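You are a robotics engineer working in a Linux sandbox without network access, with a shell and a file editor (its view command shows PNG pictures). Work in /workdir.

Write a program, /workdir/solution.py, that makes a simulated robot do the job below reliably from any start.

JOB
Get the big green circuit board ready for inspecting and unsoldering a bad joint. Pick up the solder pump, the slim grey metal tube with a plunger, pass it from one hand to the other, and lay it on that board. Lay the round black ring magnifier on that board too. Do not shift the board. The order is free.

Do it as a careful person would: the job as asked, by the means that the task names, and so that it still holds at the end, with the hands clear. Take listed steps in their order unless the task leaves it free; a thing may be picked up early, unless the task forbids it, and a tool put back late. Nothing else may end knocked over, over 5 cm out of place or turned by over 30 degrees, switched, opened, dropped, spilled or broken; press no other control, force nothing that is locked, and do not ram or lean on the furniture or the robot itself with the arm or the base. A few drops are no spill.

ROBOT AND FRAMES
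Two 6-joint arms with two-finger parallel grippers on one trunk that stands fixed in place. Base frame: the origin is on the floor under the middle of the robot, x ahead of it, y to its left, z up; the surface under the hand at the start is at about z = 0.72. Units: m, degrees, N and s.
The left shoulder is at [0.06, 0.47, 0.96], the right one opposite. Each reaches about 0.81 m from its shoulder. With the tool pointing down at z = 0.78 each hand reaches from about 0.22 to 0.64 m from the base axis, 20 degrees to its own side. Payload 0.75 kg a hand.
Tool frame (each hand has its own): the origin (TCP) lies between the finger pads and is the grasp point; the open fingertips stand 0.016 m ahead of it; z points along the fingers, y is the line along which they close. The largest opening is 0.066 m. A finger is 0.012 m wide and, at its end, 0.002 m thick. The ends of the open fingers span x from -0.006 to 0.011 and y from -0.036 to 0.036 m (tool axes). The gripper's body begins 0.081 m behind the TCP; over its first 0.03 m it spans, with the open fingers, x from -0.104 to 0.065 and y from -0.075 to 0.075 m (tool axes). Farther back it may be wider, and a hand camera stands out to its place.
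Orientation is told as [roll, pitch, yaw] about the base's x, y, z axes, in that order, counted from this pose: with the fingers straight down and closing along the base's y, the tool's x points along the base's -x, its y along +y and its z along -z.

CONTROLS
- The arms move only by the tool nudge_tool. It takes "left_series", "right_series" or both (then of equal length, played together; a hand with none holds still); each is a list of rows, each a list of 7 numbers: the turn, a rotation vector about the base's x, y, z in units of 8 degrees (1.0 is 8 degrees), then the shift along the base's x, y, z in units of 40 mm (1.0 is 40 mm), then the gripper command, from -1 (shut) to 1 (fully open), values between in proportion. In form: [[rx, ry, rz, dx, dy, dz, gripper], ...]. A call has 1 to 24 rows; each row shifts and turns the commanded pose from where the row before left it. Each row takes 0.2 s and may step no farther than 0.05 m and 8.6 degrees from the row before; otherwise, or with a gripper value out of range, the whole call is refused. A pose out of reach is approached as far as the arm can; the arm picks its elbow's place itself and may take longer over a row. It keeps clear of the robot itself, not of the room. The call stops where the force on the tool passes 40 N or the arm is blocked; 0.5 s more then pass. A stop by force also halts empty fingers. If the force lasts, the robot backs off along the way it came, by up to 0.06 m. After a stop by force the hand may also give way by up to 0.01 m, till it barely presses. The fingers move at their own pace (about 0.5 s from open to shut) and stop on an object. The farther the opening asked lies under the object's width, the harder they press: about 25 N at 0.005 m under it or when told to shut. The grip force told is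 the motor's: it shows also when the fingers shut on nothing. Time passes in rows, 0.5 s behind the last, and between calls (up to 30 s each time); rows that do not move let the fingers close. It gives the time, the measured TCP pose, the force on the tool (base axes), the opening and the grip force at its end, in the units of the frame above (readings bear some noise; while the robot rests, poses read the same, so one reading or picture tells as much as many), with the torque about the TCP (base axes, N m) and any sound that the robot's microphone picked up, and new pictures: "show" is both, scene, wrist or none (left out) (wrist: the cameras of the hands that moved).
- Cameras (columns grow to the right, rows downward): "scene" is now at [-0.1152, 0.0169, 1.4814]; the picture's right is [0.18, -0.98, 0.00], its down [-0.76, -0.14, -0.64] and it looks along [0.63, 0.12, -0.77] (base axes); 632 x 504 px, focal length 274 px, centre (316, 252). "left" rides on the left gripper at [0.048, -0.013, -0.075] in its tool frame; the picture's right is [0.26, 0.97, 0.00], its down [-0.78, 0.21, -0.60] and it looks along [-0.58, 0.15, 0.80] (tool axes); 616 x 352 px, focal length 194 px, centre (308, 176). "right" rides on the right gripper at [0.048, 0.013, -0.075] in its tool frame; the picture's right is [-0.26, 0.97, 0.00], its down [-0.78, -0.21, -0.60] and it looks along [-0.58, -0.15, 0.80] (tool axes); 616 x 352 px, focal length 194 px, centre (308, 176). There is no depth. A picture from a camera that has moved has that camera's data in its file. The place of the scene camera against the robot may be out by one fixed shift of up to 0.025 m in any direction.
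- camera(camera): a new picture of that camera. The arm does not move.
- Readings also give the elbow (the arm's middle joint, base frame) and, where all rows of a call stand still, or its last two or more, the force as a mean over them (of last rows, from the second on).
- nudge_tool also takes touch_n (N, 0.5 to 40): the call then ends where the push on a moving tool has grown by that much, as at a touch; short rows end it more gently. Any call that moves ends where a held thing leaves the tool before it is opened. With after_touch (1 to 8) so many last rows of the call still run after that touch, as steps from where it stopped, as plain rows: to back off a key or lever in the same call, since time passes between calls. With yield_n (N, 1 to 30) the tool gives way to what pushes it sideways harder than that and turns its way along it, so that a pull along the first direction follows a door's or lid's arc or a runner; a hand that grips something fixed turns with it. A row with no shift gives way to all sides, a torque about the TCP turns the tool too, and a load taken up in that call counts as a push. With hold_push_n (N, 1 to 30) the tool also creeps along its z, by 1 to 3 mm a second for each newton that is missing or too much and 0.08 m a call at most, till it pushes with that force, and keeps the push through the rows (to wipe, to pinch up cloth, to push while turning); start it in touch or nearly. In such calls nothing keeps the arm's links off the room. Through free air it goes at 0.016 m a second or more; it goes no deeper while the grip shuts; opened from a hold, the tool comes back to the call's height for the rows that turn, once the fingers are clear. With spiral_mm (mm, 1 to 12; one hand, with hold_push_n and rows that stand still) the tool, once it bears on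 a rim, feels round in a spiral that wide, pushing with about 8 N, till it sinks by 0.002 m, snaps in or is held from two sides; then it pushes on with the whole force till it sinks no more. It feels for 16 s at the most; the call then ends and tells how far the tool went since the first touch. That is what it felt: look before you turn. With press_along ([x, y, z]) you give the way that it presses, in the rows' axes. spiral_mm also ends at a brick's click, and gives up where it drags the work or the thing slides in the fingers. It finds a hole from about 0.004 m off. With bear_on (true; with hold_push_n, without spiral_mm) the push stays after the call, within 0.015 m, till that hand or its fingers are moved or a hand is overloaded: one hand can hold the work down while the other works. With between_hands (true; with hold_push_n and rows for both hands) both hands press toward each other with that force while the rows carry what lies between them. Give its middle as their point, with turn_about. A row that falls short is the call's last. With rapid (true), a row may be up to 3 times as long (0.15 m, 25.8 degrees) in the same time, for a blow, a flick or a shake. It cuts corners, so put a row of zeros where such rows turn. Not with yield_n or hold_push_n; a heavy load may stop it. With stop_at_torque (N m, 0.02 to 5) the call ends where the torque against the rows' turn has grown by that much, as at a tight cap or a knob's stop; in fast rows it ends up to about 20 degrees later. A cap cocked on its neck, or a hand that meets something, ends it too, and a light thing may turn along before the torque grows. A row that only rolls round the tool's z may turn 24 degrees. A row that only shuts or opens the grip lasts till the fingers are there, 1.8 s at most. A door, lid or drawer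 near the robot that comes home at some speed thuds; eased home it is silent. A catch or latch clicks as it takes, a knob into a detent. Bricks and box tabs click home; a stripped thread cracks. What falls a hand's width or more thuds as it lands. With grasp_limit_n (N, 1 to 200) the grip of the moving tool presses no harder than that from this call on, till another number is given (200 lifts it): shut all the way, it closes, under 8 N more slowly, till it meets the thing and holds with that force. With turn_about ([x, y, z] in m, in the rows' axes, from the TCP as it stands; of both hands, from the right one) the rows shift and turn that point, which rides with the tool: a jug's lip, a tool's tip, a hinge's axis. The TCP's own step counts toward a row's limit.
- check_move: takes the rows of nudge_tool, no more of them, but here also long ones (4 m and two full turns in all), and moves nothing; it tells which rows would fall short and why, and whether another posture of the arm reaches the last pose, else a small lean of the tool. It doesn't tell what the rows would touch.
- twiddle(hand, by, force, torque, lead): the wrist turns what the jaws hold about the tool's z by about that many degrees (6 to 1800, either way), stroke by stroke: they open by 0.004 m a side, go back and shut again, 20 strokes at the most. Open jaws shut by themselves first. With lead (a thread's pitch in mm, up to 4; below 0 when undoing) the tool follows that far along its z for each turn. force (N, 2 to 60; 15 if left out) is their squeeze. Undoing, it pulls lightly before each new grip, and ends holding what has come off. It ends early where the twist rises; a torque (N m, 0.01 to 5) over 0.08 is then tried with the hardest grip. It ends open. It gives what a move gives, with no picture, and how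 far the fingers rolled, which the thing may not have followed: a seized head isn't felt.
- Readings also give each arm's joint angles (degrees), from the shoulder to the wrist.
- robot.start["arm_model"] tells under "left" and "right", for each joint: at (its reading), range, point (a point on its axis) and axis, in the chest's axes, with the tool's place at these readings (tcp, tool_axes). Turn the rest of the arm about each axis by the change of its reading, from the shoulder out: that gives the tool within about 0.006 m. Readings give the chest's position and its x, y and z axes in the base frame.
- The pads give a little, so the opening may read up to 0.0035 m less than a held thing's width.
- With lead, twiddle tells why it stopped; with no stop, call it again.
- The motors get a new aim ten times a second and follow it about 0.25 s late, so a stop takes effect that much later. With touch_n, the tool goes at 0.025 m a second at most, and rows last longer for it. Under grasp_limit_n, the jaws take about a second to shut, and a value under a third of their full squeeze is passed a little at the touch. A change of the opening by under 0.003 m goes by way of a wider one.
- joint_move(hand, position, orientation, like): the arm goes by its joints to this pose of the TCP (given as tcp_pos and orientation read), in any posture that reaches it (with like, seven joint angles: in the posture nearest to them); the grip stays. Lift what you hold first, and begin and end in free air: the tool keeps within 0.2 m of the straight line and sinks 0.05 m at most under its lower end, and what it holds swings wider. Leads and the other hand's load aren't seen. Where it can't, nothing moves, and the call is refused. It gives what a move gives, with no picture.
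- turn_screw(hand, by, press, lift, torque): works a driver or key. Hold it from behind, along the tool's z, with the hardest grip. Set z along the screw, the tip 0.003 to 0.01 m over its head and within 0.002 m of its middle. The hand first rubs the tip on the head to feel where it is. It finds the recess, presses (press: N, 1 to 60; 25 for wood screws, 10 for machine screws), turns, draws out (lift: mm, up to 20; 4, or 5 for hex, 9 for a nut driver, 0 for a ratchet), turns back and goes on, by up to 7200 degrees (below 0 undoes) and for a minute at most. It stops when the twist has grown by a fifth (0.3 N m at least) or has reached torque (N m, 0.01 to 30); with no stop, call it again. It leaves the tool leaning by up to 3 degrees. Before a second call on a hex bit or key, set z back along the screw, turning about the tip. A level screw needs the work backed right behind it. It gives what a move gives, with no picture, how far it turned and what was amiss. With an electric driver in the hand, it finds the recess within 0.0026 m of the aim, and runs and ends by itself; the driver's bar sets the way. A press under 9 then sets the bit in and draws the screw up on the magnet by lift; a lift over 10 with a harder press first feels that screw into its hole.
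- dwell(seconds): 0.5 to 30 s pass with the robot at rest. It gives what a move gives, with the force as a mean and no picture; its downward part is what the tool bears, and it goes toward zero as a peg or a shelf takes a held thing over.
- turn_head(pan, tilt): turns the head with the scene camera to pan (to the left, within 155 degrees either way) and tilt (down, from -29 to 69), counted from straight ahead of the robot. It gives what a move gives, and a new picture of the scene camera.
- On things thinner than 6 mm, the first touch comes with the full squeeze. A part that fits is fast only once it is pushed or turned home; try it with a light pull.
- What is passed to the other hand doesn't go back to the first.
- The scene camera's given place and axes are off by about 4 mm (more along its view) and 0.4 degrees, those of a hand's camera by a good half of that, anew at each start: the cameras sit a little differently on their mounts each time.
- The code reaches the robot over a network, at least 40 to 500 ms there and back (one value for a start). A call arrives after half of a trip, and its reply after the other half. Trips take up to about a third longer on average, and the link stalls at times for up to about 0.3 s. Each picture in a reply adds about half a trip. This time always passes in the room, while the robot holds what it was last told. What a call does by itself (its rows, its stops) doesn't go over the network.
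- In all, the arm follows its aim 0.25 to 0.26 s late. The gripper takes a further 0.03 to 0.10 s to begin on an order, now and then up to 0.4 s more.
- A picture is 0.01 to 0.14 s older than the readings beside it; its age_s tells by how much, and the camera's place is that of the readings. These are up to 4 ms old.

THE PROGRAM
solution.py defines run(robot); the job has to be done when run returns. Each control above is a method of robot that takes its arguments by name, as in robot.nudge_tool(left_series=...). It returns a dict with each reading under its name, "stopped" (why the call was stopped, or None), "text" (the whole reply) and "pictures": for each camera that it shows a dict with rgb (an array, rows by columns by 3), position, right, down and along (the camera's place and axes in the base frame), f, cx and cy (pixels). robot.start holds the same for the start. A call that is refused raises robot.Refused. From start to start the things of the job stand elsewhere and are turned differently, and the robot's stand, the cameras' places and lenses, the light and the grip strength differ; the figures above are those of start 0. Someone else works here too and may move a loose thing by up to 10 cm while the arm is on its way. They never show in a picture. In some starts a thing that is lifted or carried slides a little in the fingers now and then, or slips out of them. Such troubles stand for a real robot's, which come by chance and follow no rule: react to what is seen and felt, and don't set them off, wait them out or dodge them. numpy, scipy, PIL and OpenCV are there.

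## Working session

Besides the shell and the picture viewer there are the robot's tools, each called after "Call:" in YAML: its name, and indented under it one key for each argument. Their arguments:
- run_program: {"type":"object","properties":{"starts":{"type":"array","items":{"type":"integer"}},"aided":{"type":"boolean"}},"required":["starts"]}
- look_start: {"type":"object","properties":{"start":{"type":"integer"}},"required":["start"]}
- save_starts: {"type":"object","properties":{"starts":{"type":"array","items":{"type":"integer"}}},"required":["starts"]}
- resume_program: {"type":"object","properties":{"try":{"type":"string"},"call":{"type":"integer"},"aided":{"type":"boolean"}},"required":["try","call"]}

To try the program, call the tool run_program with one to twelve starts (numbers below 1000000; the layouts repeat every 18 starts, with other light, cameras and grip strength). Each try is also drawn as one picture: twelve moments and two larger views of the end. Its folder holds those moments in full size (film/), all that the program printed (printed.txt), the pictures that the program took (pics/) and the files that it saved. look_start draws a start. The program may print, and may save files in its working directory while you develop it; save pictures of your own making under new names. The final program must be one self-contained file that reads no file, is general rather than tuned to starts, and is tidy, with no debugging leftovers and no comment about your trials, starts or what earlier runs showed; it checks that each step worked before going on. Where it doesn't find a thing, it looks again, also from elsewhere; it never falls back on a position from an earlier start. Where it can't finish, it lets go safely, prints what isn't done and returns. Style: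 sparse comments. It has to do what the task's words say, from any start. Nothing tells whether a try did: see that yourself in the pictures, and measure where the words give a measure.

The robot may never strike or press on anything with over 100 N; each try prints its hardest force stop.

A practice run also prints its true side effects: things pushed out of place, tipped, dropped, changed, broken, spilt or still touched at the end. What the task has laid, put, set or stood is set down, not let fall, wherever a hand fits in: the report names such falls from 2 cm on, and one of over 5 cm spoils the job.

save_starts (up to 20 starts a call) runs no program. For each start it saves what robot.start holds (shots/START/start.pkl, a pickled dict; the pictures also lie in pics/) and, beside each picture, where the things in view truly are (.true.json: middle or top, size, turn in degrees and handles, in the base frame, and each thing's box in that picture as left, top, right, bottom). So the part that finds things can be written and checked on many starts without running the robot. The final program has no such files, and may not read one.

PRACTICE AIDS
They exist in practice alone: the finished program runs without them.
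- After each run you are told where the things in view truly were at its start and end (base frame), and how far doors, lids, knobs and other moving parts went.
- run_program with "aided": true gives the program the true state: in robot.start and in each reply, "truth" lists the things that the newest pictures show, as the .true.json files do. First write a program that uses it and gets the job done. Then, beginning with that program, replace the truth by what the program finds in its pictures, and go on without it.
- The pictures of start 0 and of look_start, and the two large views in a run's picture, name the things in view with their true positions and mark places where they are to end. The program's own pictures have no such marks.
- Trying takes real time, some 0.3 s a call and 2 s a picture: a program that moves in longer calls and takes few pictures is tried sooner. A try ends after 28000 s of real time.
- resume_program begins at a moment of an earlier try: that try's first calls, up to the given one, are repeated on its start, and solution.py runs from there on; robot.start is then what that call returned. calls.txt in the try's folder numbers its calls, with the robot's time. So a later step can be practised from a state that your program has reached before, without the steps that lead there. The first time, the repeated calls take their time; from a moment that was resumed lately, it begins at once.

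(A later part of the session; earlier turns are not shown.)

```bash
cd /workdir/dev; cat build.sh; wc -l p_*.py; cat p_motion.py p_view.py
```

```text
#!/bin/bash
# build.sh [final]
cd /workdir/dev
if [ "$1" = final ]; then cat p_motion.py p_view.py p_things.py p_plan.py p_job.py | grep -v '# dbg$' > ../solution.py
else cat p_motion.py p_view.py p_things.py p_plan.py p_job.py dbg.py > ../solution.py; fi
python -m py_compile ../solution.py && wc -l ../solution.py; rm -rf ../__pycache__
  391 p_job.py
  276 p_motion.py
  189 p_plan.py
  185 p_things.py
  222 p_view.py
 1263 total
"""Lays the solder pump, passed from hand to hand, and the ring magnifier on the green circuit board.

Things are found by fitting their outlines to the pictures. All places are reckoned against the board:
whenever a hand's camera sees it, the error of that arm's readings is estimated anew.
"""
from contextlib import suppress
from copy import copy
from itertools import cycle, product
from typing import NamedTuple

import cv2
import numpy as np
from scipy.spatial.transform import Rotation as Rot

TABLE = 0.72
UP = np.array([0.0, 0.0, 1.0])
TOOL_DOWN = np.diag([-1.0, 1.0, -1.0])
OPEN = 0.066
RELEASE = 0.01
TIP = 0.016
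GAP = 0.003
STANDOFFS = (0.085, 0.04, 0.014)
PAD = np.array([0.002, 0.0, 0.0])
EYE = np.array([0.048, 0.0, -0.075])
SIDES = {"left": 1, "right": -1}


class Trouble(Exception):
    """A step did not work out."""


class Unplanned(Trouble):
    """No way was found to do a step."""


class Pose(NamedTuple):
    pos: np.ndarray
    rot: np.ndarray = np.eye(3)

    def __matmul__(self, other):
        return Pose(self.carry(other.pos), self.rot @ other.rot)

    def inverse(self):
        return Pose(-self.pos @ self.rot, self.rot.T)

    def carry(self, points):
        return self.pos + np.asarray(points) @ self.rot.T

    def local(self, points):
        return (points - self.pos) @ self.rot

    def moved(self, by):
        return Pose(self.pos + by, self.rot)

    def backed(self, distance):
        return self.moved(-distance * self.rot[:, 2])

    def raised(self, height):
        return self.moved(max(height - self.pos[2], 0) * UP)


def unit(v):
    return v / np.linalg.norm(v, axis=-1, keepdims=True)


def turn(axes, degrees):
    return Rot.from_euler(axes, degrees, degrees=True).as_matrix()


def spin(start, goal):
    return Rot.from_matrix(goal @ start.T).as_rotvec()


def circle(degrees):
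    angles = np.radians(degrees)
    return np.stack([np.cos(angles), np.sin(angles), 0 * angles], -1)


def azimuth(v):
    return np.degrees(np.arctan2(v[1], v[0]))


def tool(yaw, pitch=0.0, roll=0.0):
    """Fingers down, pitched to point along yaw, then rolled about that heading."""
    return turn("ZXY", [yaw, roll, -pitch]) @ TOOL_DOWN


def lattice(low, high, gap=0.008):
    axes = [np.linspace(a, b, int(np.ceil((b - a) / gap)) + 1) for a, b in zip(low, high)]
    return np.stack(np.meshgrid(*axes, indexing="ij"), -1).reshape(-1, len(axes))


def finger(opening, side):
    """Points on one finger, in the tool frame."""
    points = []
    for back in np.arange(0, 0.097, 0.008):
        half = 0.006 + 0.37 * min(back, 0.066) if back < 0.08 else 0.021
        thick = min(0.002 + 0.42 * back, 0.029)
        section = lattice([-half, 0.08 * back], [half, thick], 0.012)
        points.append(np.c_[section[:, 0], side * (section[:, 1] + opening / 2), np.full(len(section), TIP - back)])
    return np.vstack(points) + PAD


def hand(opening):
    housing = [lattice(low, high, 0.016) for low, high in (
        ([-0.024, -0.075, -0.11], [0.024, 0.075, -0.081]),
        ([0.02, -0.026, -0.088], [0.065, 0.026, -0.066]),
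        ([-0.104, -0.024, -0.135], [-0.03, 0.024, -0.095]),
        ([-0.03, -0.03, -0.22], [0.03, 0.03, -0.11]))]
    return np.vstack([finger(opening, 1), finger(opening, -1), *housing])


class Arm:
    UPPER, OFFSET, FORE, HAND = 0.3058, 11.22, 0.3, 0.2
    LOW = np.array([-170, -95, 30, -150, 12, -166])
    HIGH = np.array([170, 64, 170, 150, 120, 166])
    PLAY = np.array([0.25, 2.3, 0.45, 0.25, 0.2, 0.3])

    def __init__(self, side, start):
        self.side = side
        self.shoulder = np.add(start["arm_model"][side]["point"][1], start["chest position"])
        self.read(start)
        self.lead = np.zeros(6)
        self.opening = OPEN
        self.thing = self.hold = None
        self.bias, self.skew = np.zeros(3), np.eye(3)
        self.spread = np.diag([0.015, 0.015, 0.005, 0.04, 0.04, 0.04])
        self.gauged = self.reading

    def read(self, reply):
        self.reading = Pose(np.array(reply[self.side + "_tcp_pos"]),
                            turn("xyz", reply[self.side + "_orientation"]) @ TOOL_DOWN)
        self.width = reply[self.side + "_gripper_width"]

    @property
    def place(self):
        """Where the tool is, as far as the error of its readings is known."""
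        return Pose(self.reading.pos + self.bias, self.skew @ self.reading.rot)

    def told(self, place):
        """What the readings show when the tool is at that place."""
        return Pose(place.pos - self.bias, self.skew.T @ place.rot)

    def doubt(self, point):
        """The ways in which the hand may misplace a point; they grow as it leaves the posture last gauged."""
        change = min(1, np.linalg.norm(self.reading.pos - self.gauged.pos) / 0.3
                     + np.linalg.norm(spin(self.gauged.rot, self.reading.rot)))
        drift = np.repeat([0.0012 + 0.004 * change, 0.008 + 0.042 * change], 3)
        return levered(np.vstack([self.spread, np.diag(drift)]), point - self.place.pos)

    def gauge(self, seen, true, doubt):
        """Corrects the readings by a landmark that was seen in one pose and lies in another."""
        place = true @ seen.inverse() @ self.place
        self.bias, self.skew = place.pos - self.reading.pos, place.rot @ self.reading.rot.T
        self.spread, self.gauged = levered(doubt, place.pos - true.pos), self.reading

    def take(self, thing, pose):
        """Notes what the fingers have shut on; they have drawn it to their middle."""
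        hold = self.place.inverse() @ pose
        gripped = hold.carry(hold.local(PAD) * thing.AXIS)
        self.thing, self.hold = thing, hold.moved(-gripped * [0, 1, 0])

    def bulk(self):
        """Points on the hand and on what it holds, in the tool frame."""
        if self.thing:
            return np.vstack([hand(self.thing.WIDTH + RELEASE), self.hold.carry(self.thing.BULK)])
        return hand(self.opening)

    def room(self, ground):
        """How far the held thing may still be lowered; the fingers keep farther from the ground than it does."""
        parts = ((self.hold.carry(self.thing.BULK), GAP), (hand(self.thing.WIDTH + RELEASE), 2 * GAP))
        return min(ground.local(self.place.carry(points))[:, 2].min() - gap for points, gap in parts)

    def joints(self, pose):
        d = pose.backed(self.HAND).pos - self.shoulder
        cos = (d @ d - self.UPPER**2 - self.FORE**2) / (2 * self.UPPER * self.FORE)
        bend = np.arccos(np.clip(cos, -1, 1))
        lean = np.arctan2(np.hypot(d[0], d[1]), d[2]) - np.arctan2(
            self.FORE * np.sin(bend), self.UPPER + self.FORE * np.cos(bend))
        swing = np.arctan2(d[1], d[0])
        cz, sz, cy, sy = np.cos(swing), np.sin(swing), np.cos(lean + bend), np.sin(lean + bend)
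        m = np.array([[cz * cy, sz * cy, -sy], [-sz, cz, 0], [cz * sy, sz * sy, cy]]) @ pose.rot
        q = [swing, lean, bend, np.arctan2(m[1, 2], m[0, 2]), np.arccos(np.clip(m[2, 2], -1, 1)),
             np.arctan2(m[2, 1], -m[2, 0])]
        return np.degrees(q) + [0, -self.OFFSET, self.OFFSET, 0, 0, 0]

    def slack(self, pose):
        """Degrees left to the nearest joint limit; below zero the pose is out of reach."""
        q = self.joints(pose)
        return min((q - self.LOW).min(), (self.HIGH - q).min())

    def strain(self, *places):
        """A cost that grows towards the limits of the arm."""
        slack = min(self.slack(self.told(place)) for place in places)
        return np.inf if slack < 2 else 2 * max(0, 1 - slack / 16)**2

    def pose(self, q):
        upper = turn("ZY", [q[0], q[1] + self.OFFSET])
        fore = turn("ZY", [q[0], q[1] + q[2]])
        rot = fore @ turn("ZYZ", q[3:])
        return Pose(self.shoulder + (self.UPPER * upper + self.FORE * fore + self.HAND * rot)[:, 2], rot)

    def between(self, start, goal, shares):
        """Straight where the arm can follow; wide turns go the way that the joints allow."""
        shift, swing = goal.pos - start.pos, spin(start.rot, goal.rot)
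        q0, q1 = self.joints(start), self.joints(goal)
        if np.abs(q1 - q0)[3:].max() < 50 and np.linalg.norm(swing) < 0.8 or np.linalg.norm(swing) < 0.15:
            return [Pose(start.pos + t * shift, Rot.from_rotvec(t * swing).as_matrix() @ start.rot) for t in shares]
        swung = [self.pose(q0 + t * (q1 - q0)) for t in shares]
        straight = [Pose(start.pos + t * shift, pose.rot) for t, pose in zip(shares, swung)]
        return straight if min(map(self.slack, straight)) > -5 else swung

    def path(self, start, goal, step):
        """Poses from start to goal, easing in and out."""
        count = 1
        while count < 120:
            t = np.arange(1, count + 1) / count
            poses = self.between(start, goal, t if count < 4 else t - 0.1 * np.sin(2 * np.pi * t))
            worst = max(max(np.linalg.norm(b.pos - a.pos) / step, np.linalg.norm(spin(a.rot, b.rot)) / 0.125)
                        for a, b in zip([start] + poses, poses))
            if worst <= 1:
                return poses
            count = max(count + 1, int(count * worst))
        raise Trouble("no smooth way leads there")

    def rows(self, places, step):
        """Turns and shifts through these places. Where a joint turns back, its play is taken up first."""
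        def aim(pose):
            q = self.joints(pose)
            return self.pose(q + self.lead) @ self.pose(q).inverse() @ pose

        poses = [self.reading]
        for place in places:
            poses += self.path(poses[-1], self.told(place), step)
        aims = [aim(self.reading)]
        for a, b in zip(poses, poses[1:]):
            change, before = self.joints(b) - self.joints(a), self.lead
            self.lead = np.where(np.abs(change) > 0.03, np.sign(change) * self.PLAY / 2, before)
            aims += [aim(a), aim(b)] if self.lead[1] != before[1] else [aim(b)]
        return [np.r_[np.degrees(spin(a.rot, b.rot)) / 8, (b.pos - a.pos) / 0.04] for a, b in zip(aims, aims[1:])]


class Body:
    """Moves the arms and keeps their readings up to date."""

    def __init__(self, robot):
        self.robot = robot
        self.arms = [Arm(side, robot.start) for side in SIDES]

    def play(self, series, show=False):
        """Runs the rows of each arm and gives the last pictures; raises where the arms were stopped."""
        length = max(map(len, series.values())) + show
        for first in range(0, length, 24):
            call = {"show": "wrist"} if show and first + 24 >= length else {}
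            for arm, rows in series.items():
                part = np.pad(rows, ((0, length - len(rows)), (0, 0)))[first:first + 24]
                call[arm.side + "_series"] = [row + [float(2 * arm.opening / OPEN - 1)] for row in part.tolist()]
            try:
                reply = self.robot.nudge_tool(**call)
            except self.robot.Refused as refusal:
                raise Trouble(refusal)
            for arm in self.arms:
                arm.read(reply)
            short = [key for key in reply if "out of reach" in key]
            if reply["stopped"] or short:
                for arm in series:
                    arm.lead = np.zeros(6)
                raise Trouble(reply["stopped"] or short[0])
        return reply.get("pictures")

    def move(self, arm, *places, step=0.012, show=False):
        return self.play({arm: arm.rows(places, step)}, show)

    def jaws(self, arm, opening, show=False):
        arm.opening = min(opening, OPEN)
        return self.play({arm: np.zeros((2, 6))}, show)


DECK = lattice([0, -0.15, TABLE], [0.14, 0.15, TABLE])


class View:
    """A picture with its camera, and a mask of what the own fingers leave free."""

    def __init__(self, picture, arm=None, cast=0):
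        axes = Rot.from_matrix(np.array([picture[key] for key in ("right", "down", "along")]).T).as_matrix()
        self.arm = arm
        self.camera = Pose(np.array(picture["position"], float), axes)
        if arm:
            self.camera = arm.place @ arm.reading.inverse() @ self.camera
        self.focal = picture["f"]
        self.centre = np.array([picture["cx"], picture["cy"]]) - 0.5
        rgb = cv2.GaussianBlur(picture["rgb"].astype(np.float32), (0, 0), 0.7)
        light = rgb.mean(-1, keepdims=True)
        tinge = np.float32(cast) * np.minimum(light, 6 * (255 - light))
        self.image = np.dstack([light, rgb[..., 1:2] - rgb[..., ::2] - tinge, np.ones_like(light)])
        for side in (1, -1) if arm else ():
            self.image = self.past(arm.place.carry(finger(arm.width, side))).image

    def cast(self):
        """The camera's colour cast, taken from the robot's own grey parts: the fingers, or the deck below the head."""
        own = self.image[self.image[..., 3] < 0.5] if self.arm else self.sample(self.project(DECK))
        return np.median(own[:, 1:3] / (own[:, :1] + 1), axis=0) - 0.02

    def past(self, body):
        """The same view with what lies behind a convex body masked out."""
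        view, free = copy(self), np.ones(self.image.shape[:2], np.float32)
        ahead = body[self.camera.local(body)[:, 2] > 0.005]
        if len(ahead):
            cv2.fillConvexPoly(free, cv2.convexHull(self.project(ahead).astype(np.int32)), 0)
        view.image = np.dstack([self.image[..., :3], self.image[..., 3] * cv2.erode(free, np.ones((7, 7)))])
        return view

    def project(self, points):
        local = self.camera.local(points)
        return local[..., :2] / np.maximum(local[..., 2:], 1e-3) * self.focal + self.centre

    def sample(self, pixels):
        """Brightness, green less red, green less blue and visibility at these pixels."""
        flat = np.clip(pixels, -9, 9999).astype(np.float32).reshape(-1, 2)
        padded = np.pad(flat, ((0, 1024 - len(flat) % 1024), (0, 0))).reshape(-1, 1024, 2)
        values = cv2.remap(self.image, padded, None, cv2.INTER_LINEAR)
        return values.reshape(-1, 4)[:len(flat)].reshape(*pixels.shape[:-1], 4)

    def colours(self, points, pos, rot):
        return self.sample(self.project(pos[:, None] + points @ rot.transpose(0, 2, 1)))

    def outline(self, shape, pos, rot):
        """Pixels on the outline of a shape in many poses, their outward normals and weights."""
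        points, tangents, weights = shape.contour(np.einsum("ni,nij->nj", self.camera.pos - pos, rot))
        points = pos[:, None] + points @ rot.transpose(0, 2, 1)
        pixels = self.project(points)
        along = self.project(points + 1e-4 * tangents @ rot.transpose(0, 2, 1)) - pixels
        along /= np.linalg.norm(along, axis=-1, keepdims=True) + 1e-12
        return pixels, along[..., ::-1] * [-1, 1], weights

    def edge(self, shape, pixels, normals, gap):
        inner, outer = self.sample(pixels - gap * normals), self.sample(pixels + gap * normals)
        return shape.contrast(inner, outer), np.minimum(inner[..., 3], outer[..., 3]) > 0.99

    def likeness(self, shape, pos, rot):
        light, green, yellow, seen = np.moveaxis(self.colours(shape.FACE, pos, rot), -1, 0)
        share = ((shape.tinted(light, green, yellow) * seen).sum(-1) + 0.5) / (seen.sum(-1) + 0.5)
        return np.minimum(share / shape.PLAIN, 1)

    def score(self, shape, pos, rot, gap=1.5):
        """How well each pose agrees with the picture, from 0 to 1, and what share of it is in view."""
        pixels, normals, weights = self.outline(shape, pos, rot)
        contrast, seen = self.edge(shape, pixels, normals, gap)
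        agree = contrast**2 / (contrast**2 + 1)
        total = weights.sum(-1)
        visible = (weights * seen).sum(-1)
        value = ((weights * seen * agree).sum(-1) + 0.04 * total) / (visible + 0.12 * total)
        return value * self.likeness(shape, pos, rot), visible / total

    def extent(self, shape, pose):
        """The weight of the outline that is in view."""
        pixels, _, weights = self.outline(shape, pose.pos[None], pose.rot[None])
        return (weights * self.sample(pixels)[..., 3]).sum()

    def unrest(self, loop, pos, rot):
        """The share of a loop of points that looks patterned rather than plain, in each pose."""
        here = self.colours(loop, pos, rot)
        beside = np.roll(here, 1, 1)
        step = np.abs(here - beside)[..., :3].sum(-1) / (0.15 * (here + beside)[..., 0] + 4)
        seen = np.minimum(here[..., 3], beside[..., 3]) > 0.99
        return ((seen * step**2 / (step**2 + 1)).sum(-1) + 1) / (seen.sum(-1) + 2)

    def scan(self, shape, places, plain, count):
        """The best poses for a shape that lies at one of these places, well apart from each other."""
        places = places[self.sample(self.project(places))[:, 3] > 0.5]
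        if not len(places):
            return []
        distance = np.median(np.linalg.norm(places - self.camera.pos, axis=1))
        gap = np.clip(0.7 * shape.SPACING * self.focal / distance, 1.2, 5)
        rated = [np.zeros((0, 5))]
        for yaw in shape.YAWS:
            rot = np.tile(turn("z", yaw), (len(places), 1, 1))
            fair = np.flatnonzero(self.likeness(shape, places, rot) > 0.75)
            for first in range(0, len(fair), 2000):
                part = fair[first:first + 2000]
                score, seen = self.score(shape, places[part], rot[part], gap)
                score += 0.15 * seen - 0.7 * self.unrest(plain, places[part], rot[part]) - (seen < 0.3)
                rated.append(np.c_[score, places[part], np.full(len(part), yaw)])
        rated, best = np.vstack(rated), []
        while len(best) < count and len(rated):
            top = rated[rated[:, 0].argmax()]
            best.append(Pose(top[1:4], turn("z", top[4])))
            rated = rated[np.linalg.norm(rated[:, 1:4] - top[1:4], axis=1) > 0.04]
        return best


class Fit:
    """The pose of a shape in a view, sought around a guess.

    Each row of doubt is one way in which a pose may be off: a shift and a turn, one sigma long.
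    """
    EDGE_BIAS = 0.6

    def __init__(self, view, shape, guess, doubt):
        self.view, self.shape, self.guess = view, shape, guess
        _, sizes, axes = np.linalg.svd(doubt, full_matrices=False)
        self.prior = (sizes[:, None] * axes)[sizes > 1e-6]
        z = self.search(np.zeros(len(self.prior)), 1, 5)
        z = self.search(z, 0.6, 2)
        for reach in (4, 3, 2, 2):
            z, variance = self.refine(z, reach)
        pos, rot = self.poses(z[None])
        self.pose = Pose(pos[0], rot[0])
        self.doubt = np.linalg.cholesky(variance).T @ self.prior
        self.surprise = np.linalg.norm(z)  # dbg
        (self.score,), (self.seen,) = view.score(shape, pos, rot)
        self.unrest = view.unrest(shape.CORE if pos[0, 2] > 0.78 and shape is not Board else shape.HALO, pos, rot)[0]  # dbg

    def poses(self, z):
        change = z @ self.prior
        return self.guess.pos + change[:, :3], Rot.from_rotvec(change[:, 3:]).as_matrix() @ self.guess.rot

    def search(self, middle, width, blur):
        """Differential evolution round a middle, from blurred to sharp edges."""
        random = np.random.default_rng(0)
        size = len(middle)

        def rate(z, gap):
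            return self.view.score(self.shape, *self.poses(z), gap)[0] - 0.006 * (z**2).sum(1)

        z = middle + width * random.standard_normal((2000, size)) * random.uniform(0.5, 1.5, (2000, 1))
        value = rate(z, blur)
        for gap, spread in zip(np.geomspace(blur, 1.5, 12), width * np.geomspace(0.5, 0.05, 12)):
            best = z[np.argsort(-value)[:40]]
            parent, a, b = (best[random.integers(40, size=300)] for _ in range(3))
            jitter = spread * random.random((300, 1)) * random.standard_normal((300, size))
            z = np.vstack([best, parent + 0.6 * random.random((300, 1)) * (a - b) + jitter])
            value = rate(z, gap)
        z = np.vstack([middle, z[value.argmax()]])
        return z[rate(z, 1.5).argmax()]

    def refine(self, z, reach):
        """Pulls the outline to the nearest edges by robust least squares; all may lie a little outside or inside."""
        size = len(z)
        pixels, normals, weights = self.view.outline(self.shape, *self.poses(z + 0.01 * np.eye(size + 1, size, -1)))
        slopes = ((pixels[1:] - pixels[0]) * normals[0]).sum(-1).T / 0.01
        slopes = np.c_[slopes, np.full(len(slopes), self.EDGE_BIAS)]
        steps = np.arange(-reach - 1, reach + 1.1, 0.25)
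        contrast, seen = self.view.edge(self.shape, pixels[0] + steps[:, None, None] * normals[0], normals[0], 1)
        rows = np.arange(contrast.shape[1])
        peak = (contrast * np.exp(-0.5 * (steps[:, None] / reach)**2)).argmax(0)
        for _ in range(4):
            near = np.clip(peak + np.array([[0], [-1], [1]]), 0, len(steps) - 1)
            peak = near[contrast[near, rows].argmax(0), rows]
        height, offset = contrast[peak, rows], steps[peak]
        trust = weights[0] * seen.all(0) * (np.abs(offset) <= reach) * height**2 / (height**2 + 1)
        change = np.zeros(size + 1)
        for _ in range(6):
            weight = trust / (1 + ((offset - slopes @ change) / (0.35 * reach))**2)**2
            variance = np.linalg.inv(slopes.T @ (slopes * weight[:, None]) + np.eye(size + 1))
            change = variance @ (slopes.T @ (weight * offset) - np.r_[z, 0])
        return z + change[:size], variance[:size, :size]


def saturation(sample):
    return np.abs(sample[..., 1:3]).sum(-1) / (sample[..., 0] + 15)


def ways(shifts, degrees, axes=np.eye(3)):
    """Rows of doubt: shifts along and turns about the axes."""
    rows = np.diag(np.r_[shifts, np.radians(degrees)]) @ np.kron(np.eye(2), axes.T)
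    return rows[rows.any(axis=1)]


def levered(doubt, lever):
    """The same doubt for a shape that lies at lever from the centre of the turns."""
    return np.c_[doubt[:, :3] + np.cross(doubt[:, 3:], lever), doubt[:, 3:]]


def strokes(chains, gap=0.007):
    """Evenly spread points and tangents along chains of corners (mm) that keep the shape on their left."""
    points, tangents = [], []
    for chain in chains:
        corners = np.pad(chain, ((0, 0), (0, 1))) / 1000
        for a, b in zip(corners, corners[1:]):
            count = max(1, round(np.linalg.norm(b - a) / gap))
            points += [a + (b - a) * (k + 0.5) / count for k in range(count)]
            tangents += [unit(b - a)] * count
    return np.array(points), np.array(tangents)


def patch(radius, *middle):
    """The corners, clockwise, of a round patch or of a track with round ends along these middle points."""
    middle = np.array(middle, float)
    steps = np.diff(middle, axis=0) if len(middle) > 1 else np.array([[1.0, 0]])
    headings = np.unwrap([azimuth(step) for step in steps], period=360)
    corners = []
    for points, angles in ((middle, headings), (middle[::-1], headings[::-1] + 180)):
        corners += [point + radius * circle((a + b) / 2 + 90)[:2] / np.cos(np.radians(a - b) / 2)
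                    for point, a, b in zip(points[:-1], np.r_[angles[0], angles], angles)]
        corners += list(points[-1] + radius * circle(angles[-1] + np.array([90, 45, 0, -45]))[:, :2])
    return np.array(corners + corners[:1])
```

```bash
cd /workdir/dev; cat p_things.py p_plan.py
```

```text
class Board:
    """Origin in the middle of the top face, x along the long side, away from the cut corner."""
    NAME = "circuit board"
    HEIGHT, SLOPE = 0.081, (1.0, 2.5)
    YAWS, SPACING = np.arange(0, 360, 6), 0.015
    RIM = strokes([[(166.9, 86.3), (-31.5, 87.5), (-32.4, 71.9), (-41.5, 66), (-51.2, 71.8), (-54.8, 88.6),
                    (-152.9, 88.4), (-173.4, 71.9), (-168.6, -81.9), (26.4, -90.8), (29.9, -80.9), (38.6, -76.9),
                    (49.4, -79.2), (58.6, -89.6), (175.6, -89.5), (166.9, 86.3)]])
    # The hole, the broad solder tracks and the big joints.
    MARKS = strokes([
        patch(8.3, (-43.8, 51.5)),
        patch(3.4, (-141.5, 43), (-126, 52), (-89, 51.5), (-69, 26.5)),
        patch(3.3, (-142.5, 26), (-127, 39), (-99, 39), (-95, 25.5)),
        patch(4, (-25, 49.5), (-23, 31)), patch(4.5, (-31, 17), (-39, 8), (-44, -6)),
        patch(3.8, (-3, 1), (-1, -13), (45, -13), (58, -7)), patch(3.5, (62, -46), (61, -75)),
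        *(patch(4, joint) for joint in ((-140, 76.5), (-123, 77), (-83.5, 78), (-62, 78), (-157.5, 26.5), (-66, 14),
                                        (-64, 65.5), (-21, 72), (-53, -26), (-59, -34), (16, -23)))])
    POINTS, TANGENTS = map(np.vstack, zip(RIM, MARKS))
    BULK = np.vstack([RIM[0], 0.93 * RIM[0] - 0.012 * UP])
    FINENESS = np.repeat([1, 2], [len(RIM[0]), len(MARKS[0])])
    FACE, PLAIN = lattice([-0.15, -0.065, 0], [0.15, 0.065, 0], 0.05), 0.55
    HALO = circle(np.arange(0, 360, 30)) * [0.24, 0.14, 0]
    BORNE = np.array([[-0.135, -0.035, 0], [-0.135, 0.01, 0], [-0.13, 0.045, 0], [-0.09, -0.025, 0], [-0.085, 0.04, 0],
                      [-0.04, 0, 0], [0, 0.035, 0]])

    @classmethod
    def contour(cls, eye):
        """What lies far off or is seen at a flat angle counts for less."""
        sharpness = 0.3 * eye[:, 2:] / ((eye[:, None] - cls.POINTS)**2).sum(-1)
        return cls.POINTS, cls.TANGENTS, np.clip(sharpness, 0.01, 1)**cls.FINENESS

    @staticmethod
    def contrast(inner, outer):
        change = inner - outer
        return np.maximum(change[..., 1] + 0.6 * change[..., 2], 0) / (0.06 * (inner + outer)[..., 0] + 6)

    @staticmethod
    def tinted(light, green, yellow):
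        return (green > -0.02 * light) & (yellow > 0.1 * light) | (light > 238)


class Pump:
    """Origin on the axis of the barrel, x towards the plunger. The button stands at x = 0.039."""
    NAME = "solder pump"
    HEIGHT, WIDTH, OPENING, GRIPS = 0.01, 0.02, 0.036, (0.015, 0.024)
    DEPTH, FLOOR, SURE = 0.0085, -0.0015, 0.42
    AXIS, MIDDLE, SPOT = np.array([1, 0, 0]), np.array([0.012, 0, 0]), np.array([-0.048, 0.027, 0])
    YAWS, SPACING = np.arange(0, 360, 15), 0.007
    ENDS = (Pose(np.zeros(3)), Pose(np.array([0.028, 0, 0]), turn("z", 180)))
    # Points on the flanks: x, radius, flare, weight. Points on the rims: x, radius, way out, angle, weight.
    FLANKS = np.array([
        [(a + (b - a) * t) / 1000, (r + (s - r) * t) / 1000, (s - r) / (b - a), weight]
        for a, b, r, s, count, weight in ((-53.5, -42, 2.2, 3.5, 3, 0.8), (-41.5, -29, 5.3, 10, 3, 1),
                                          (-29, 53.5, 10, 10, 10, 1), (56, 85, 2.5, 2.5, 4, 0.5),
                                          (85.5, 93, 6.5, 6.5, 2, 0.7))
        for t in (np.arange(count) + 0.5) / count])
    RIMS = np.array([
        [x / 1000, radius / 1000, way, np.radians(side * angle), weight]
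        for x, radius, way, angles, weight in ((-53.5, 2.2, -1, (25,), 1), (53.5, 10, 1, (30, 55), 1),
                                               (85.5, 6.5, -1, (50,), 0.7), (93, 6.5, 1, (15, 50), 0.7))
        for angle in angles for side in (1, -1)])
    WEIGHTS = np.r_[FLANKS[:, 3], FLANKS[:, 3], RIMS[:, 4]]
    KNOB = np.r_[FLANKS[:, 0], FLANKS[:, 0], RIMS[:, 0]] > 0.085
    BULK = np.vstack([np.roll(r * circle(np.arange(0, 360, 15)), 1, 1) + [x, 0, 0] for x, r in (
        (-0.0535, 0.003), (-0.04, 0.006), *((x, 0.01) for x in np.linspace(-0.029, 0.0535, 6)), (0.07, 0.003),
        (0.093, 0.0065))] + [0.0033 * circle(np.arange(0, 360, 90)) + [0.039, 0, 0.014]])
    FACE, PLAIN = lattice([-0.036, 0, 0], [0.045, 0, 0], 0.012), 0.85
    HALO = circle(np.arange(0, 360, 12)) * [0.085, 0.035, 0] + [0.012, 0, -0.01]
    CORE = np.vstack([lattice([-0.026, y, 0], [0.05, y, 0])[::way] for y, way in ((-0.0055, 1), (0, -1), (0.0055, 1))])

    @classmethod
    def contour(cls, eye):
        axis, eye = np.array([1.0, 0, 0]), eye[:, None]
        away = np.linalg.norm(eye[..., 1:], axis=-1, keepdims=True) + 1e-9
        facing = eye * [0, 1, 1] / away
        beside = np.cross(axis, facing)
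        x, radius, flare, _ = cls.FLANKS.T[..., None]
        cos = np.clip((radius + flare * (eye[..., :1] - x)) / away, -0.95, 0.95)
        points, tangents = [], []
        for side in (1, -1):
            out = cos * facing + side * np.sqrt(1 - cos**2) * beside
            points.append(x * axis + radius * out)
            tangents.append(side * (axis + flare * out))
        x, radius, way, angle, _ = cls.RIMS.T[..., None]
        toward = np.sign(way * (x - eye[..., :1])) * facing
        points.append(x * axis + radius * (np.cos(angle) * toward + np.sin(angle) * beside))
        tangents.append(way * (np.sin(angle) * toward - np.cos(angle) * beside))
        points, hidden = np.hstack(points), False
        for end in (-0.029, 0.0535):
            share = (end - points[..., :1]) / (eye - points)[..., :1]
            across = np.linalg.norm((points + share * (eye - points))[..., 1:], axis=-1)
            hidden |= (across < 0.0102) & (np.abs(share[..., 0] - 0.5) < 0.499)
        on_barrel = np.abs(points[..., 0] - 0.012) < 0.042
        return points, np.hstack(tangents), cls.WEIGHTS * (on_barrel | ~hidden)

    @classmethod
    def contrast(cls, inner, outer):
        """The metal is greyer than what is behind it, or lighter; the knob is greyer or darker."""
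        lighter = (inner - outer)[..., 0] / ((inner + outer)[..., 0] + 60)
        greyer = saturation(outer) - saturation(inner)
        hue = np.abs(inner[..., 1:3] / (inner[..., :1] + 15) - outer[..., 1:3] / (outer[..., :1] + 15)).sum(-1)
        metal = 7 * np.maximum(lighter, -0.6 * lighter) + 4 * hue + 8 * np.minimum(greyer, 0)
        knob = 8 * np.maximum(-lighter, 0) + 5 * (hue + greyer)
        return np.maximum(np.where(cls.KNOB, knob, metal), 0)

    @staticmethod
    def tinted(light, green, yellow):
        """Grey, or dark green where it mirrors the underside of the board."""
        fair = (green > -0.11 * light) & (green < 0.36 * light) & (light > 40)
        return fair & (yellow > -0.38 * light) & (yellow < np.maximum(0.38 * light, 50))

    @staticmethod
    def heading(fits):
        return azimuth(fits[-1].pose.rot[:, 0])

    @staticmethod
    def grips():
        """Ways to take it, as cost, point and tool turn. The cheap ones leave the nozzle's end to the other hand."""
        places = ((0.021, 0), (0.016, 0.4), (0, 7), (-0.022, 7), (0.052, 10))
        for flip, (along, cost), pitch, roll in product((0, 180), places, range(-54, 55, 6), range(-42, 43, 6)):
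            cost += flip / 400 + (pitch / 26)**2 + (roll / 17)**2
            yield cost, np.array([along, 0, 0]), tool(flip, pitch, roll)

    @staticmethod
    def pitch(hold):
        """The pitch of the tool at which it lies level."""
        return np.degrees(np.arctan(-hold.rot[2, 0] / hold.rot[0, 0]))


class Ring:
    """Origin in the middle of the ring, z up, x between the two lugs."""
    NAME = "ring magnifier"
    HEIGHT, WIDTH, OPENING, GRIPS = 0.008, 0.051, OPEN, (0.042, 0.061)
    DEPTH, FLOOR, SURE = 0.005, 0.0015, 0.52
    AXIS, MIDDLE, SPOT = np.zeros(3), np.zeros(3), np.array([-0.127, -0.012, 0])
    YAWS, SPACING = [0], 0.004
    ENDS = (Pose(np.zeros(3)),)
    LUGS = np.array([-58, 58])
    RIM = circle(np.arange(0, 360, 15))
    BULK = np.vstack([0.0255 * RIM - 0.008 * UP, 0.024 * RIM + 0.008 * UP])
    FACE, PLAIN = 0.02 * RIM[::3] + 0.008 * UP, 0.85
    HALO, CORE = 0.045 * RIM - 0.008 * UP, 0.0208 * RIM + 0.008 * UP

    @classmethod
    def contour(cls, eye):
        onward = np.cross(UP, cls.RIM)
        points = np.vstack([cls.BULK, 0.0176 * cls.RIM + 0.008 * UP])
        near = eye @ cls.RIM.T > 0.025
        weights = np.hstack([near, np.where(near, 0.4, 1), np.full(near.shape, 0.7)])
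        return points, np.vstack([onward, onward, -onward]), weights

    @staticmethod
    def contrast(inner, outer):
        change = np.abs(inner - outer)
        return (change[..., 0] + 2 * change[..., 1] + 0.5 * change[..., 2]) / (0.07 * (inner + outer)[..., 0] + 5)

    @staticmethod
    def tinted(light, green, yellow):
        return (np.abs(green + 0.01 * light) < 0.14 * light + 4) & (np.abs(yellow) < 0.25 * light + 5) & (light < 200)

    @classmethod
    def heading(cls, fits):
        """The direction in which a pair of dark grey lugs stands out most; the ring itself may hide one."""
        angles, evidence = np.arange(0, 360, 3), 0
        spokes = circle(angles[:, None, None, None] + cls.LUGS[:, None, None] + [0, -12, 12]) * [[[0.028]], [[0.031]]]
        for fit in fits:
            colour, eye = fit.view.sample(fit.view.project(fit.pose.pos + spokes)), fit.view.camera.pos - fit.pose.pos
            clear = np.linalg.norm((spokes + cls.HEIGHT * eye / eye[2])[..., :2], axis=-1) > 0.0245
            lug, beside = colour[..., :1, :], colour[..., 1:, :]
            unlike = 1 + (saturation(lug) / 0.3)**2 + (lug[..., 0] / 90)**4
            stands_out = np.sqrt((cls.contrast(lug, beside) / unlike).min(-1))
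            evidence += np.where((clear & (colour[..., 3] > 0.99)).all(-1), stands_out, 0.8).sum((1, 2))
        return angles[evidence.argmax()]

    @classmethod
    def grips(cls):
        for yaw, pitch in product(range(0, 360, 8), range(6, 61, 3)):
            from_lug = np.abs((yaw - cls.LUGS) % 180 - 90).min()
            yield ((pitch - 18) / 14)**2 + max(0, 1 - from_lug / 45)**2 * 6, np.zeros(3), tool(yaw, pitch)

    @staticmethod
    def pitch(hold):
        return np.degrees(np.arctan(hold.rot[0, 2] / hold.rot[2, 2]))


class Bench:
    """The table, the board with the heat sink under it, the tub on which it lies and what has been laid on it."""
    TOP = np.array([0.175, 0.09])

    def __init__(self, board, laid):
        self.board, self.laid = board, laid
        middle = board.carry([-0.002, 0.069, 0])
        self.tub = Pose(np.r_[middle[:2], TABLE + 0.035], turn("z", azimuth(board.rot[:, 0]) + 16))
        self.overhang = [(board @ Pose(-0.005 * UP), np.r_[self.TOP, 0.007]),
                         (board @ Pose(np.array([0.1, -0.05, -0.017])), np.array([0.043, 0.02, 0.017]))]

    def clearance(self, points, fixtures=True):
        boxes = [*self.overhang, (self.tub, [0.089, 0.089, 0.035])] * fixtures
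        for thing, pose in self.laid.items():
            low, high = thing.BULK.min(0), thing.BULK.max(0)
            boxes.append((pose @ Pose((low + high) / 2), (high - low) / 2))
        over = [np.abs(pose.local(points)) - half for pose, half in boxes]
        return min((np.linalg.norm(np.maximum(o, 0), axis=-1).min() for o in over), default=1)

    def hidden(self, eye, points):
        """The share of these points on the table that the board hides from the eye."""
        eye, points = self.board.local(eye), self.board.local(points)
        crossings = points + points[:, 2:] / (points[:, 2:] - eye[2]) * (eye - points)
        return (np.abs(crossings[:, :2]) < self.TOP).all(1).mean()

    def screened(self, view, point):
        """The view of what lies at that point: the board hides some of the table."""
        return view if self.on_board(point) else view.past(self.board.carry(Board.BULK))

    def on_board(self, point, margin=0.0):
        local = self.board.local(point)
        return (np.abs(local[:2]) < self.TOP - margin).all() and local[2] > -0.03

    def ground(self, point):
        """The frame of the surface under a point."""
        return self.board if self.on_board(point) else Pose(TABLE * UP)

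    def level(self, point, yaw):
        """The pose at this point that is level with the surface under it."""
        ground = self.ground(point)
        return Pose(point, ground.rot @ turn("z", yaw - azimuth(ground.rot[:, 0])))

    def lying(self, thing, point, yaw):
        """The pose of a thing that rests on the surface under this point."""
        ground = self.ground(point)
        return self.level(ground.carry(np.r_[ground.local(point)[:2], thing.HEIGHT]), yaw)

    def places(self, thing, middle, extent):
        """Where a thing could lie within that extent round a point: on the table, and on the board."""
        flat = lattice(middle[:2] - extent, middle[:2] + extent, thing.SPACING)
        low = np.c_[flat, np.full(len(flat), TABLE + thing.HEIGHT)]
        high = self.board.local(np.c_[flat, np.full(len(flat), self.board.pos[2])]) * [1, 1, 0]
        high = self.board.carry(high[(np.abs(high[:, :2]) < self.TOP - 0.005).all(1)] + thing.HEIGHT * UP)
        return low[np.abs(self.tub.local(low)[:, :2]).max(1) > 0.089], high


def cheapest(options, surcharge, what):
    """The option (cost, ...) whose cost and surcharge are least together."""
    best, least = None, np.inf
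    for cost, *option in sorted(options, key=lambda option: option[0]):
        if cost >= least:
            break
        total = cost + surcharge(*option)
        if total < least:
            best, least = option, total
    if best is None:
        raise Unplanned("found no way to " + what)
    note('   plan', what, 'cost %.2f' % least)  # dbg
    return best


def crowding(clearance, wanted=0.025):
    return np.inf if clearance < 0.0045 else 1.5 * max(0, wanted / clearance - 1)


def plan_look(bench, arm, point):
    """A place from which the hand's camera sees the ground round a point, also under the board."""
    radial, points = azimuth(point - arm.shoulder), arm.bulk()
    around = point + lattice([-0.05, -0.05, 0], [0.05, 0.05, 0], 0.01)
    options = [((pitch / 25)**2 + (aside / 40)**2 + 20 * away,
                Pose(point, tool(radial + aside, pitch)) @ Pose(np.array([0.03, 0, -away])))
               for pitch, aside, away in product(range(-8, 49, 8), range(-60, 61, 20), (0.14, 0.17, 0.2, 0.24))]

    def surcharge(place):
        hidden = 0 if bench.on_board(point) else bench.hidden(place.carry(EYE), around)
        return arm.strain(place) + crowding(bench.clearance(place.carry(points)), 0.04) + 10 * hidden

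    return cheapest(options, surcharge, "look there")[0]


def plan_grip(bench, arm, thing, pose):
    """The place of the tool, relative to a lying thing, at which to shut the fingers."""
    on_board = bench.on_board(pose.pos)
    tips = np.vstack([finger(thing.OPENING if on_board else thing.WIDTH, side) for side in (1, -1)])
    floor = (0.004 if on_board else thing.FLOOR) - thing.HEIGHT
    options = []
    for cost, point, rot in thing.grips():
        grip = Pose(point - rot @ PAD, rot).backed(TIP - thing.DEPTH)
        shallow = max(0, (floor - grip.carry(tips)[:, 2].min()) / -rot[2, 2])
        options.append((cost + 3 * (shallow / 0.004)**2, grip.backed(shallow)))
    points = hand(thing.OPENING)
    points, housing = points[points[:, 2] < -0.02] if on_board else points, points[points[:, 2] < -0.06]

    def surcharge(grip):
        way = [(pose @ grip).backed(away) for away in (0, 0.025, 0.05, STANDOFFS[0])]
        strain = arm.strain(way[0], way[-1])
        if strain == np.inf:
            return strain
        above = way[0].carry(housing)[:, 2].min() - TABLE - 0.005
        return strain + crowding(min(above, *(bench.clearance(place.carry(points)) for place in way)))

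    return cheapest(options, surcharge, "grip the " + thing.NAME)[0]


def plan_way_out(bench, arm, thing, pose):
    """The shifts that take a gripped thing out from beside or under the board, and up."""
    if bench.on_board(pose.pos):
        return [0.04 * UP]
    points = np.vstack([arm.place.carry(hand(thing.WIDTH)), pose.carry(thing.BULK)])
    back = 0.008 * arm.place.rot[:, 2] / arm.place.rot[2, 2]
    now = min(bench.clearance(points + back), 0.02)
    options = [(length * (12 + 30 * max(way[0], 0)), back + length * way)
               for length, way in product(np.arange(0, 0.16, 0.015), circle(np.arange(0, 360, 20)))]

    def surcharge(shift):
        if min(bench.clearance(points + part) for part in np.linspace(back, shift, 5)) < 0.8 * now:
            return np.inf
        room = min(bench.clearance(points + shift + height * UP) for height in np.arange(0, 0.1, 0.014))
        return arm.strain(arm.place.moved(shift)) + crowding(room, 0.045)

    shift, = cheapest(options, surcharge, "lift the " + thing.NAME + " clear")
    return [back, shift, shift + 0.032 * UP] if (shift != back).any() else [shift + 0.032 * UP]


def plan_meeting(bench, giver, taker, slant):
    """Where the giver holds the pump, low over the board, and the taker's place relative to the pump."""
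    side, hold = SIDES[taker.side], giver.hold
    flip = 180 * (hold.rot[0, 0] > 0)
    pitch, given, taking = Pump.pitch(hold), giver.bulk(), hand(0.05)
    along = np.clip(hold.local(PAD)[0] - 0.042, -0.025, -0.019)
    options = []
    for yaw, roll, apart, (across, height) in product(range(-40, 41, 10), range(30, 71, 5), (105, 115),
                                                      product((0, 0.02), (0.058, 0.07, 0.085))):
        rot = turn("ZX", [yaw, side * roll]) @ tool(flip, pitch)
        give = Pose(bench.board.carry([-0.056, side * across, height]) - rot @ hold.carry(Pump.MIDDLE), rot)
        rot = tool(yaw, 12, side * (roll - apart))
        take = Pose((give @ hold).carry([along, 0, 0]) - rot @ PAD, rot).backed(TIP - Pump.DEPTH)
        options.append((((yaw + slant * side) / 40)**2 + (115 - apart) / 30 + 40 * height + 25 * across, give, take))

    def surcharge(give, take):
        strain = giver.strain(give, give.backed(0.08)) + taker.strain(take, take.backed(0.07), take.backed(0.12))
        if strain == np.inf:
            return strain
        return strain + crowding(bench.clearance(np.vstack([give.carry(given), take.carry(taking)])), 0.03)

    give, take = cheapest(options, surcharge, "bring the hands together")
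    return give, (give @ hold).inverse() @ take


def plan_rest(bench, arm, ground, spots):
    """The place of the tool at which the held thing comes to rest on one of the spots, given as (cost, point)."""
    thing, points = arm.thing, arm.bulk()
    middle = arm.hold.carry(thing.MIDDLE)
    leans = []
    for tilt, roll in product(range(-12, 13, 3), range(-30, 31, 6)):
        rot = tool(0, thing.pitch(arm.hold) + tilt, roll)
        height = -((points - middle) @ rot[2]).min()
        leans.append((((height - thing.HEIGHT) / 0.003)**2 + (tilt / 8)**2 + (roll / 20)**2, rot, height))
    leans = sorted(leans, key=lambda lean: lean[0])[:30]
    turns = {aside: turn("z", aside) for aside in range(-180, 180, 10)}
    options = []
    for far, spot in spots:
        radial = turn("z", azimuth(ground.rot.T @ (ground.carry(spot) - arm.shoulder)))
        options += [(far + cost + (aside / 35)**2, spot + height * UP, radial @ turned @ rot)
                    for (cost, rot, height), (aside, turned) in product(leans, turns.items())]

    def placed(point, rot):
        return ground @ Pose(point - rot @ middle, rot)

    def surcharge(point, rot):
        place = placed(point, rot)
        strain = arm.strain(place, place.moved(0.06 * UP))
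        if strain == np.inf:
            return strain
        return strain + crowding(bench.clearance(place.carry(points), ground is not bench.board))

    return placed(*cheapest(options, surcharge, "lay the " + thing.NAME))
```

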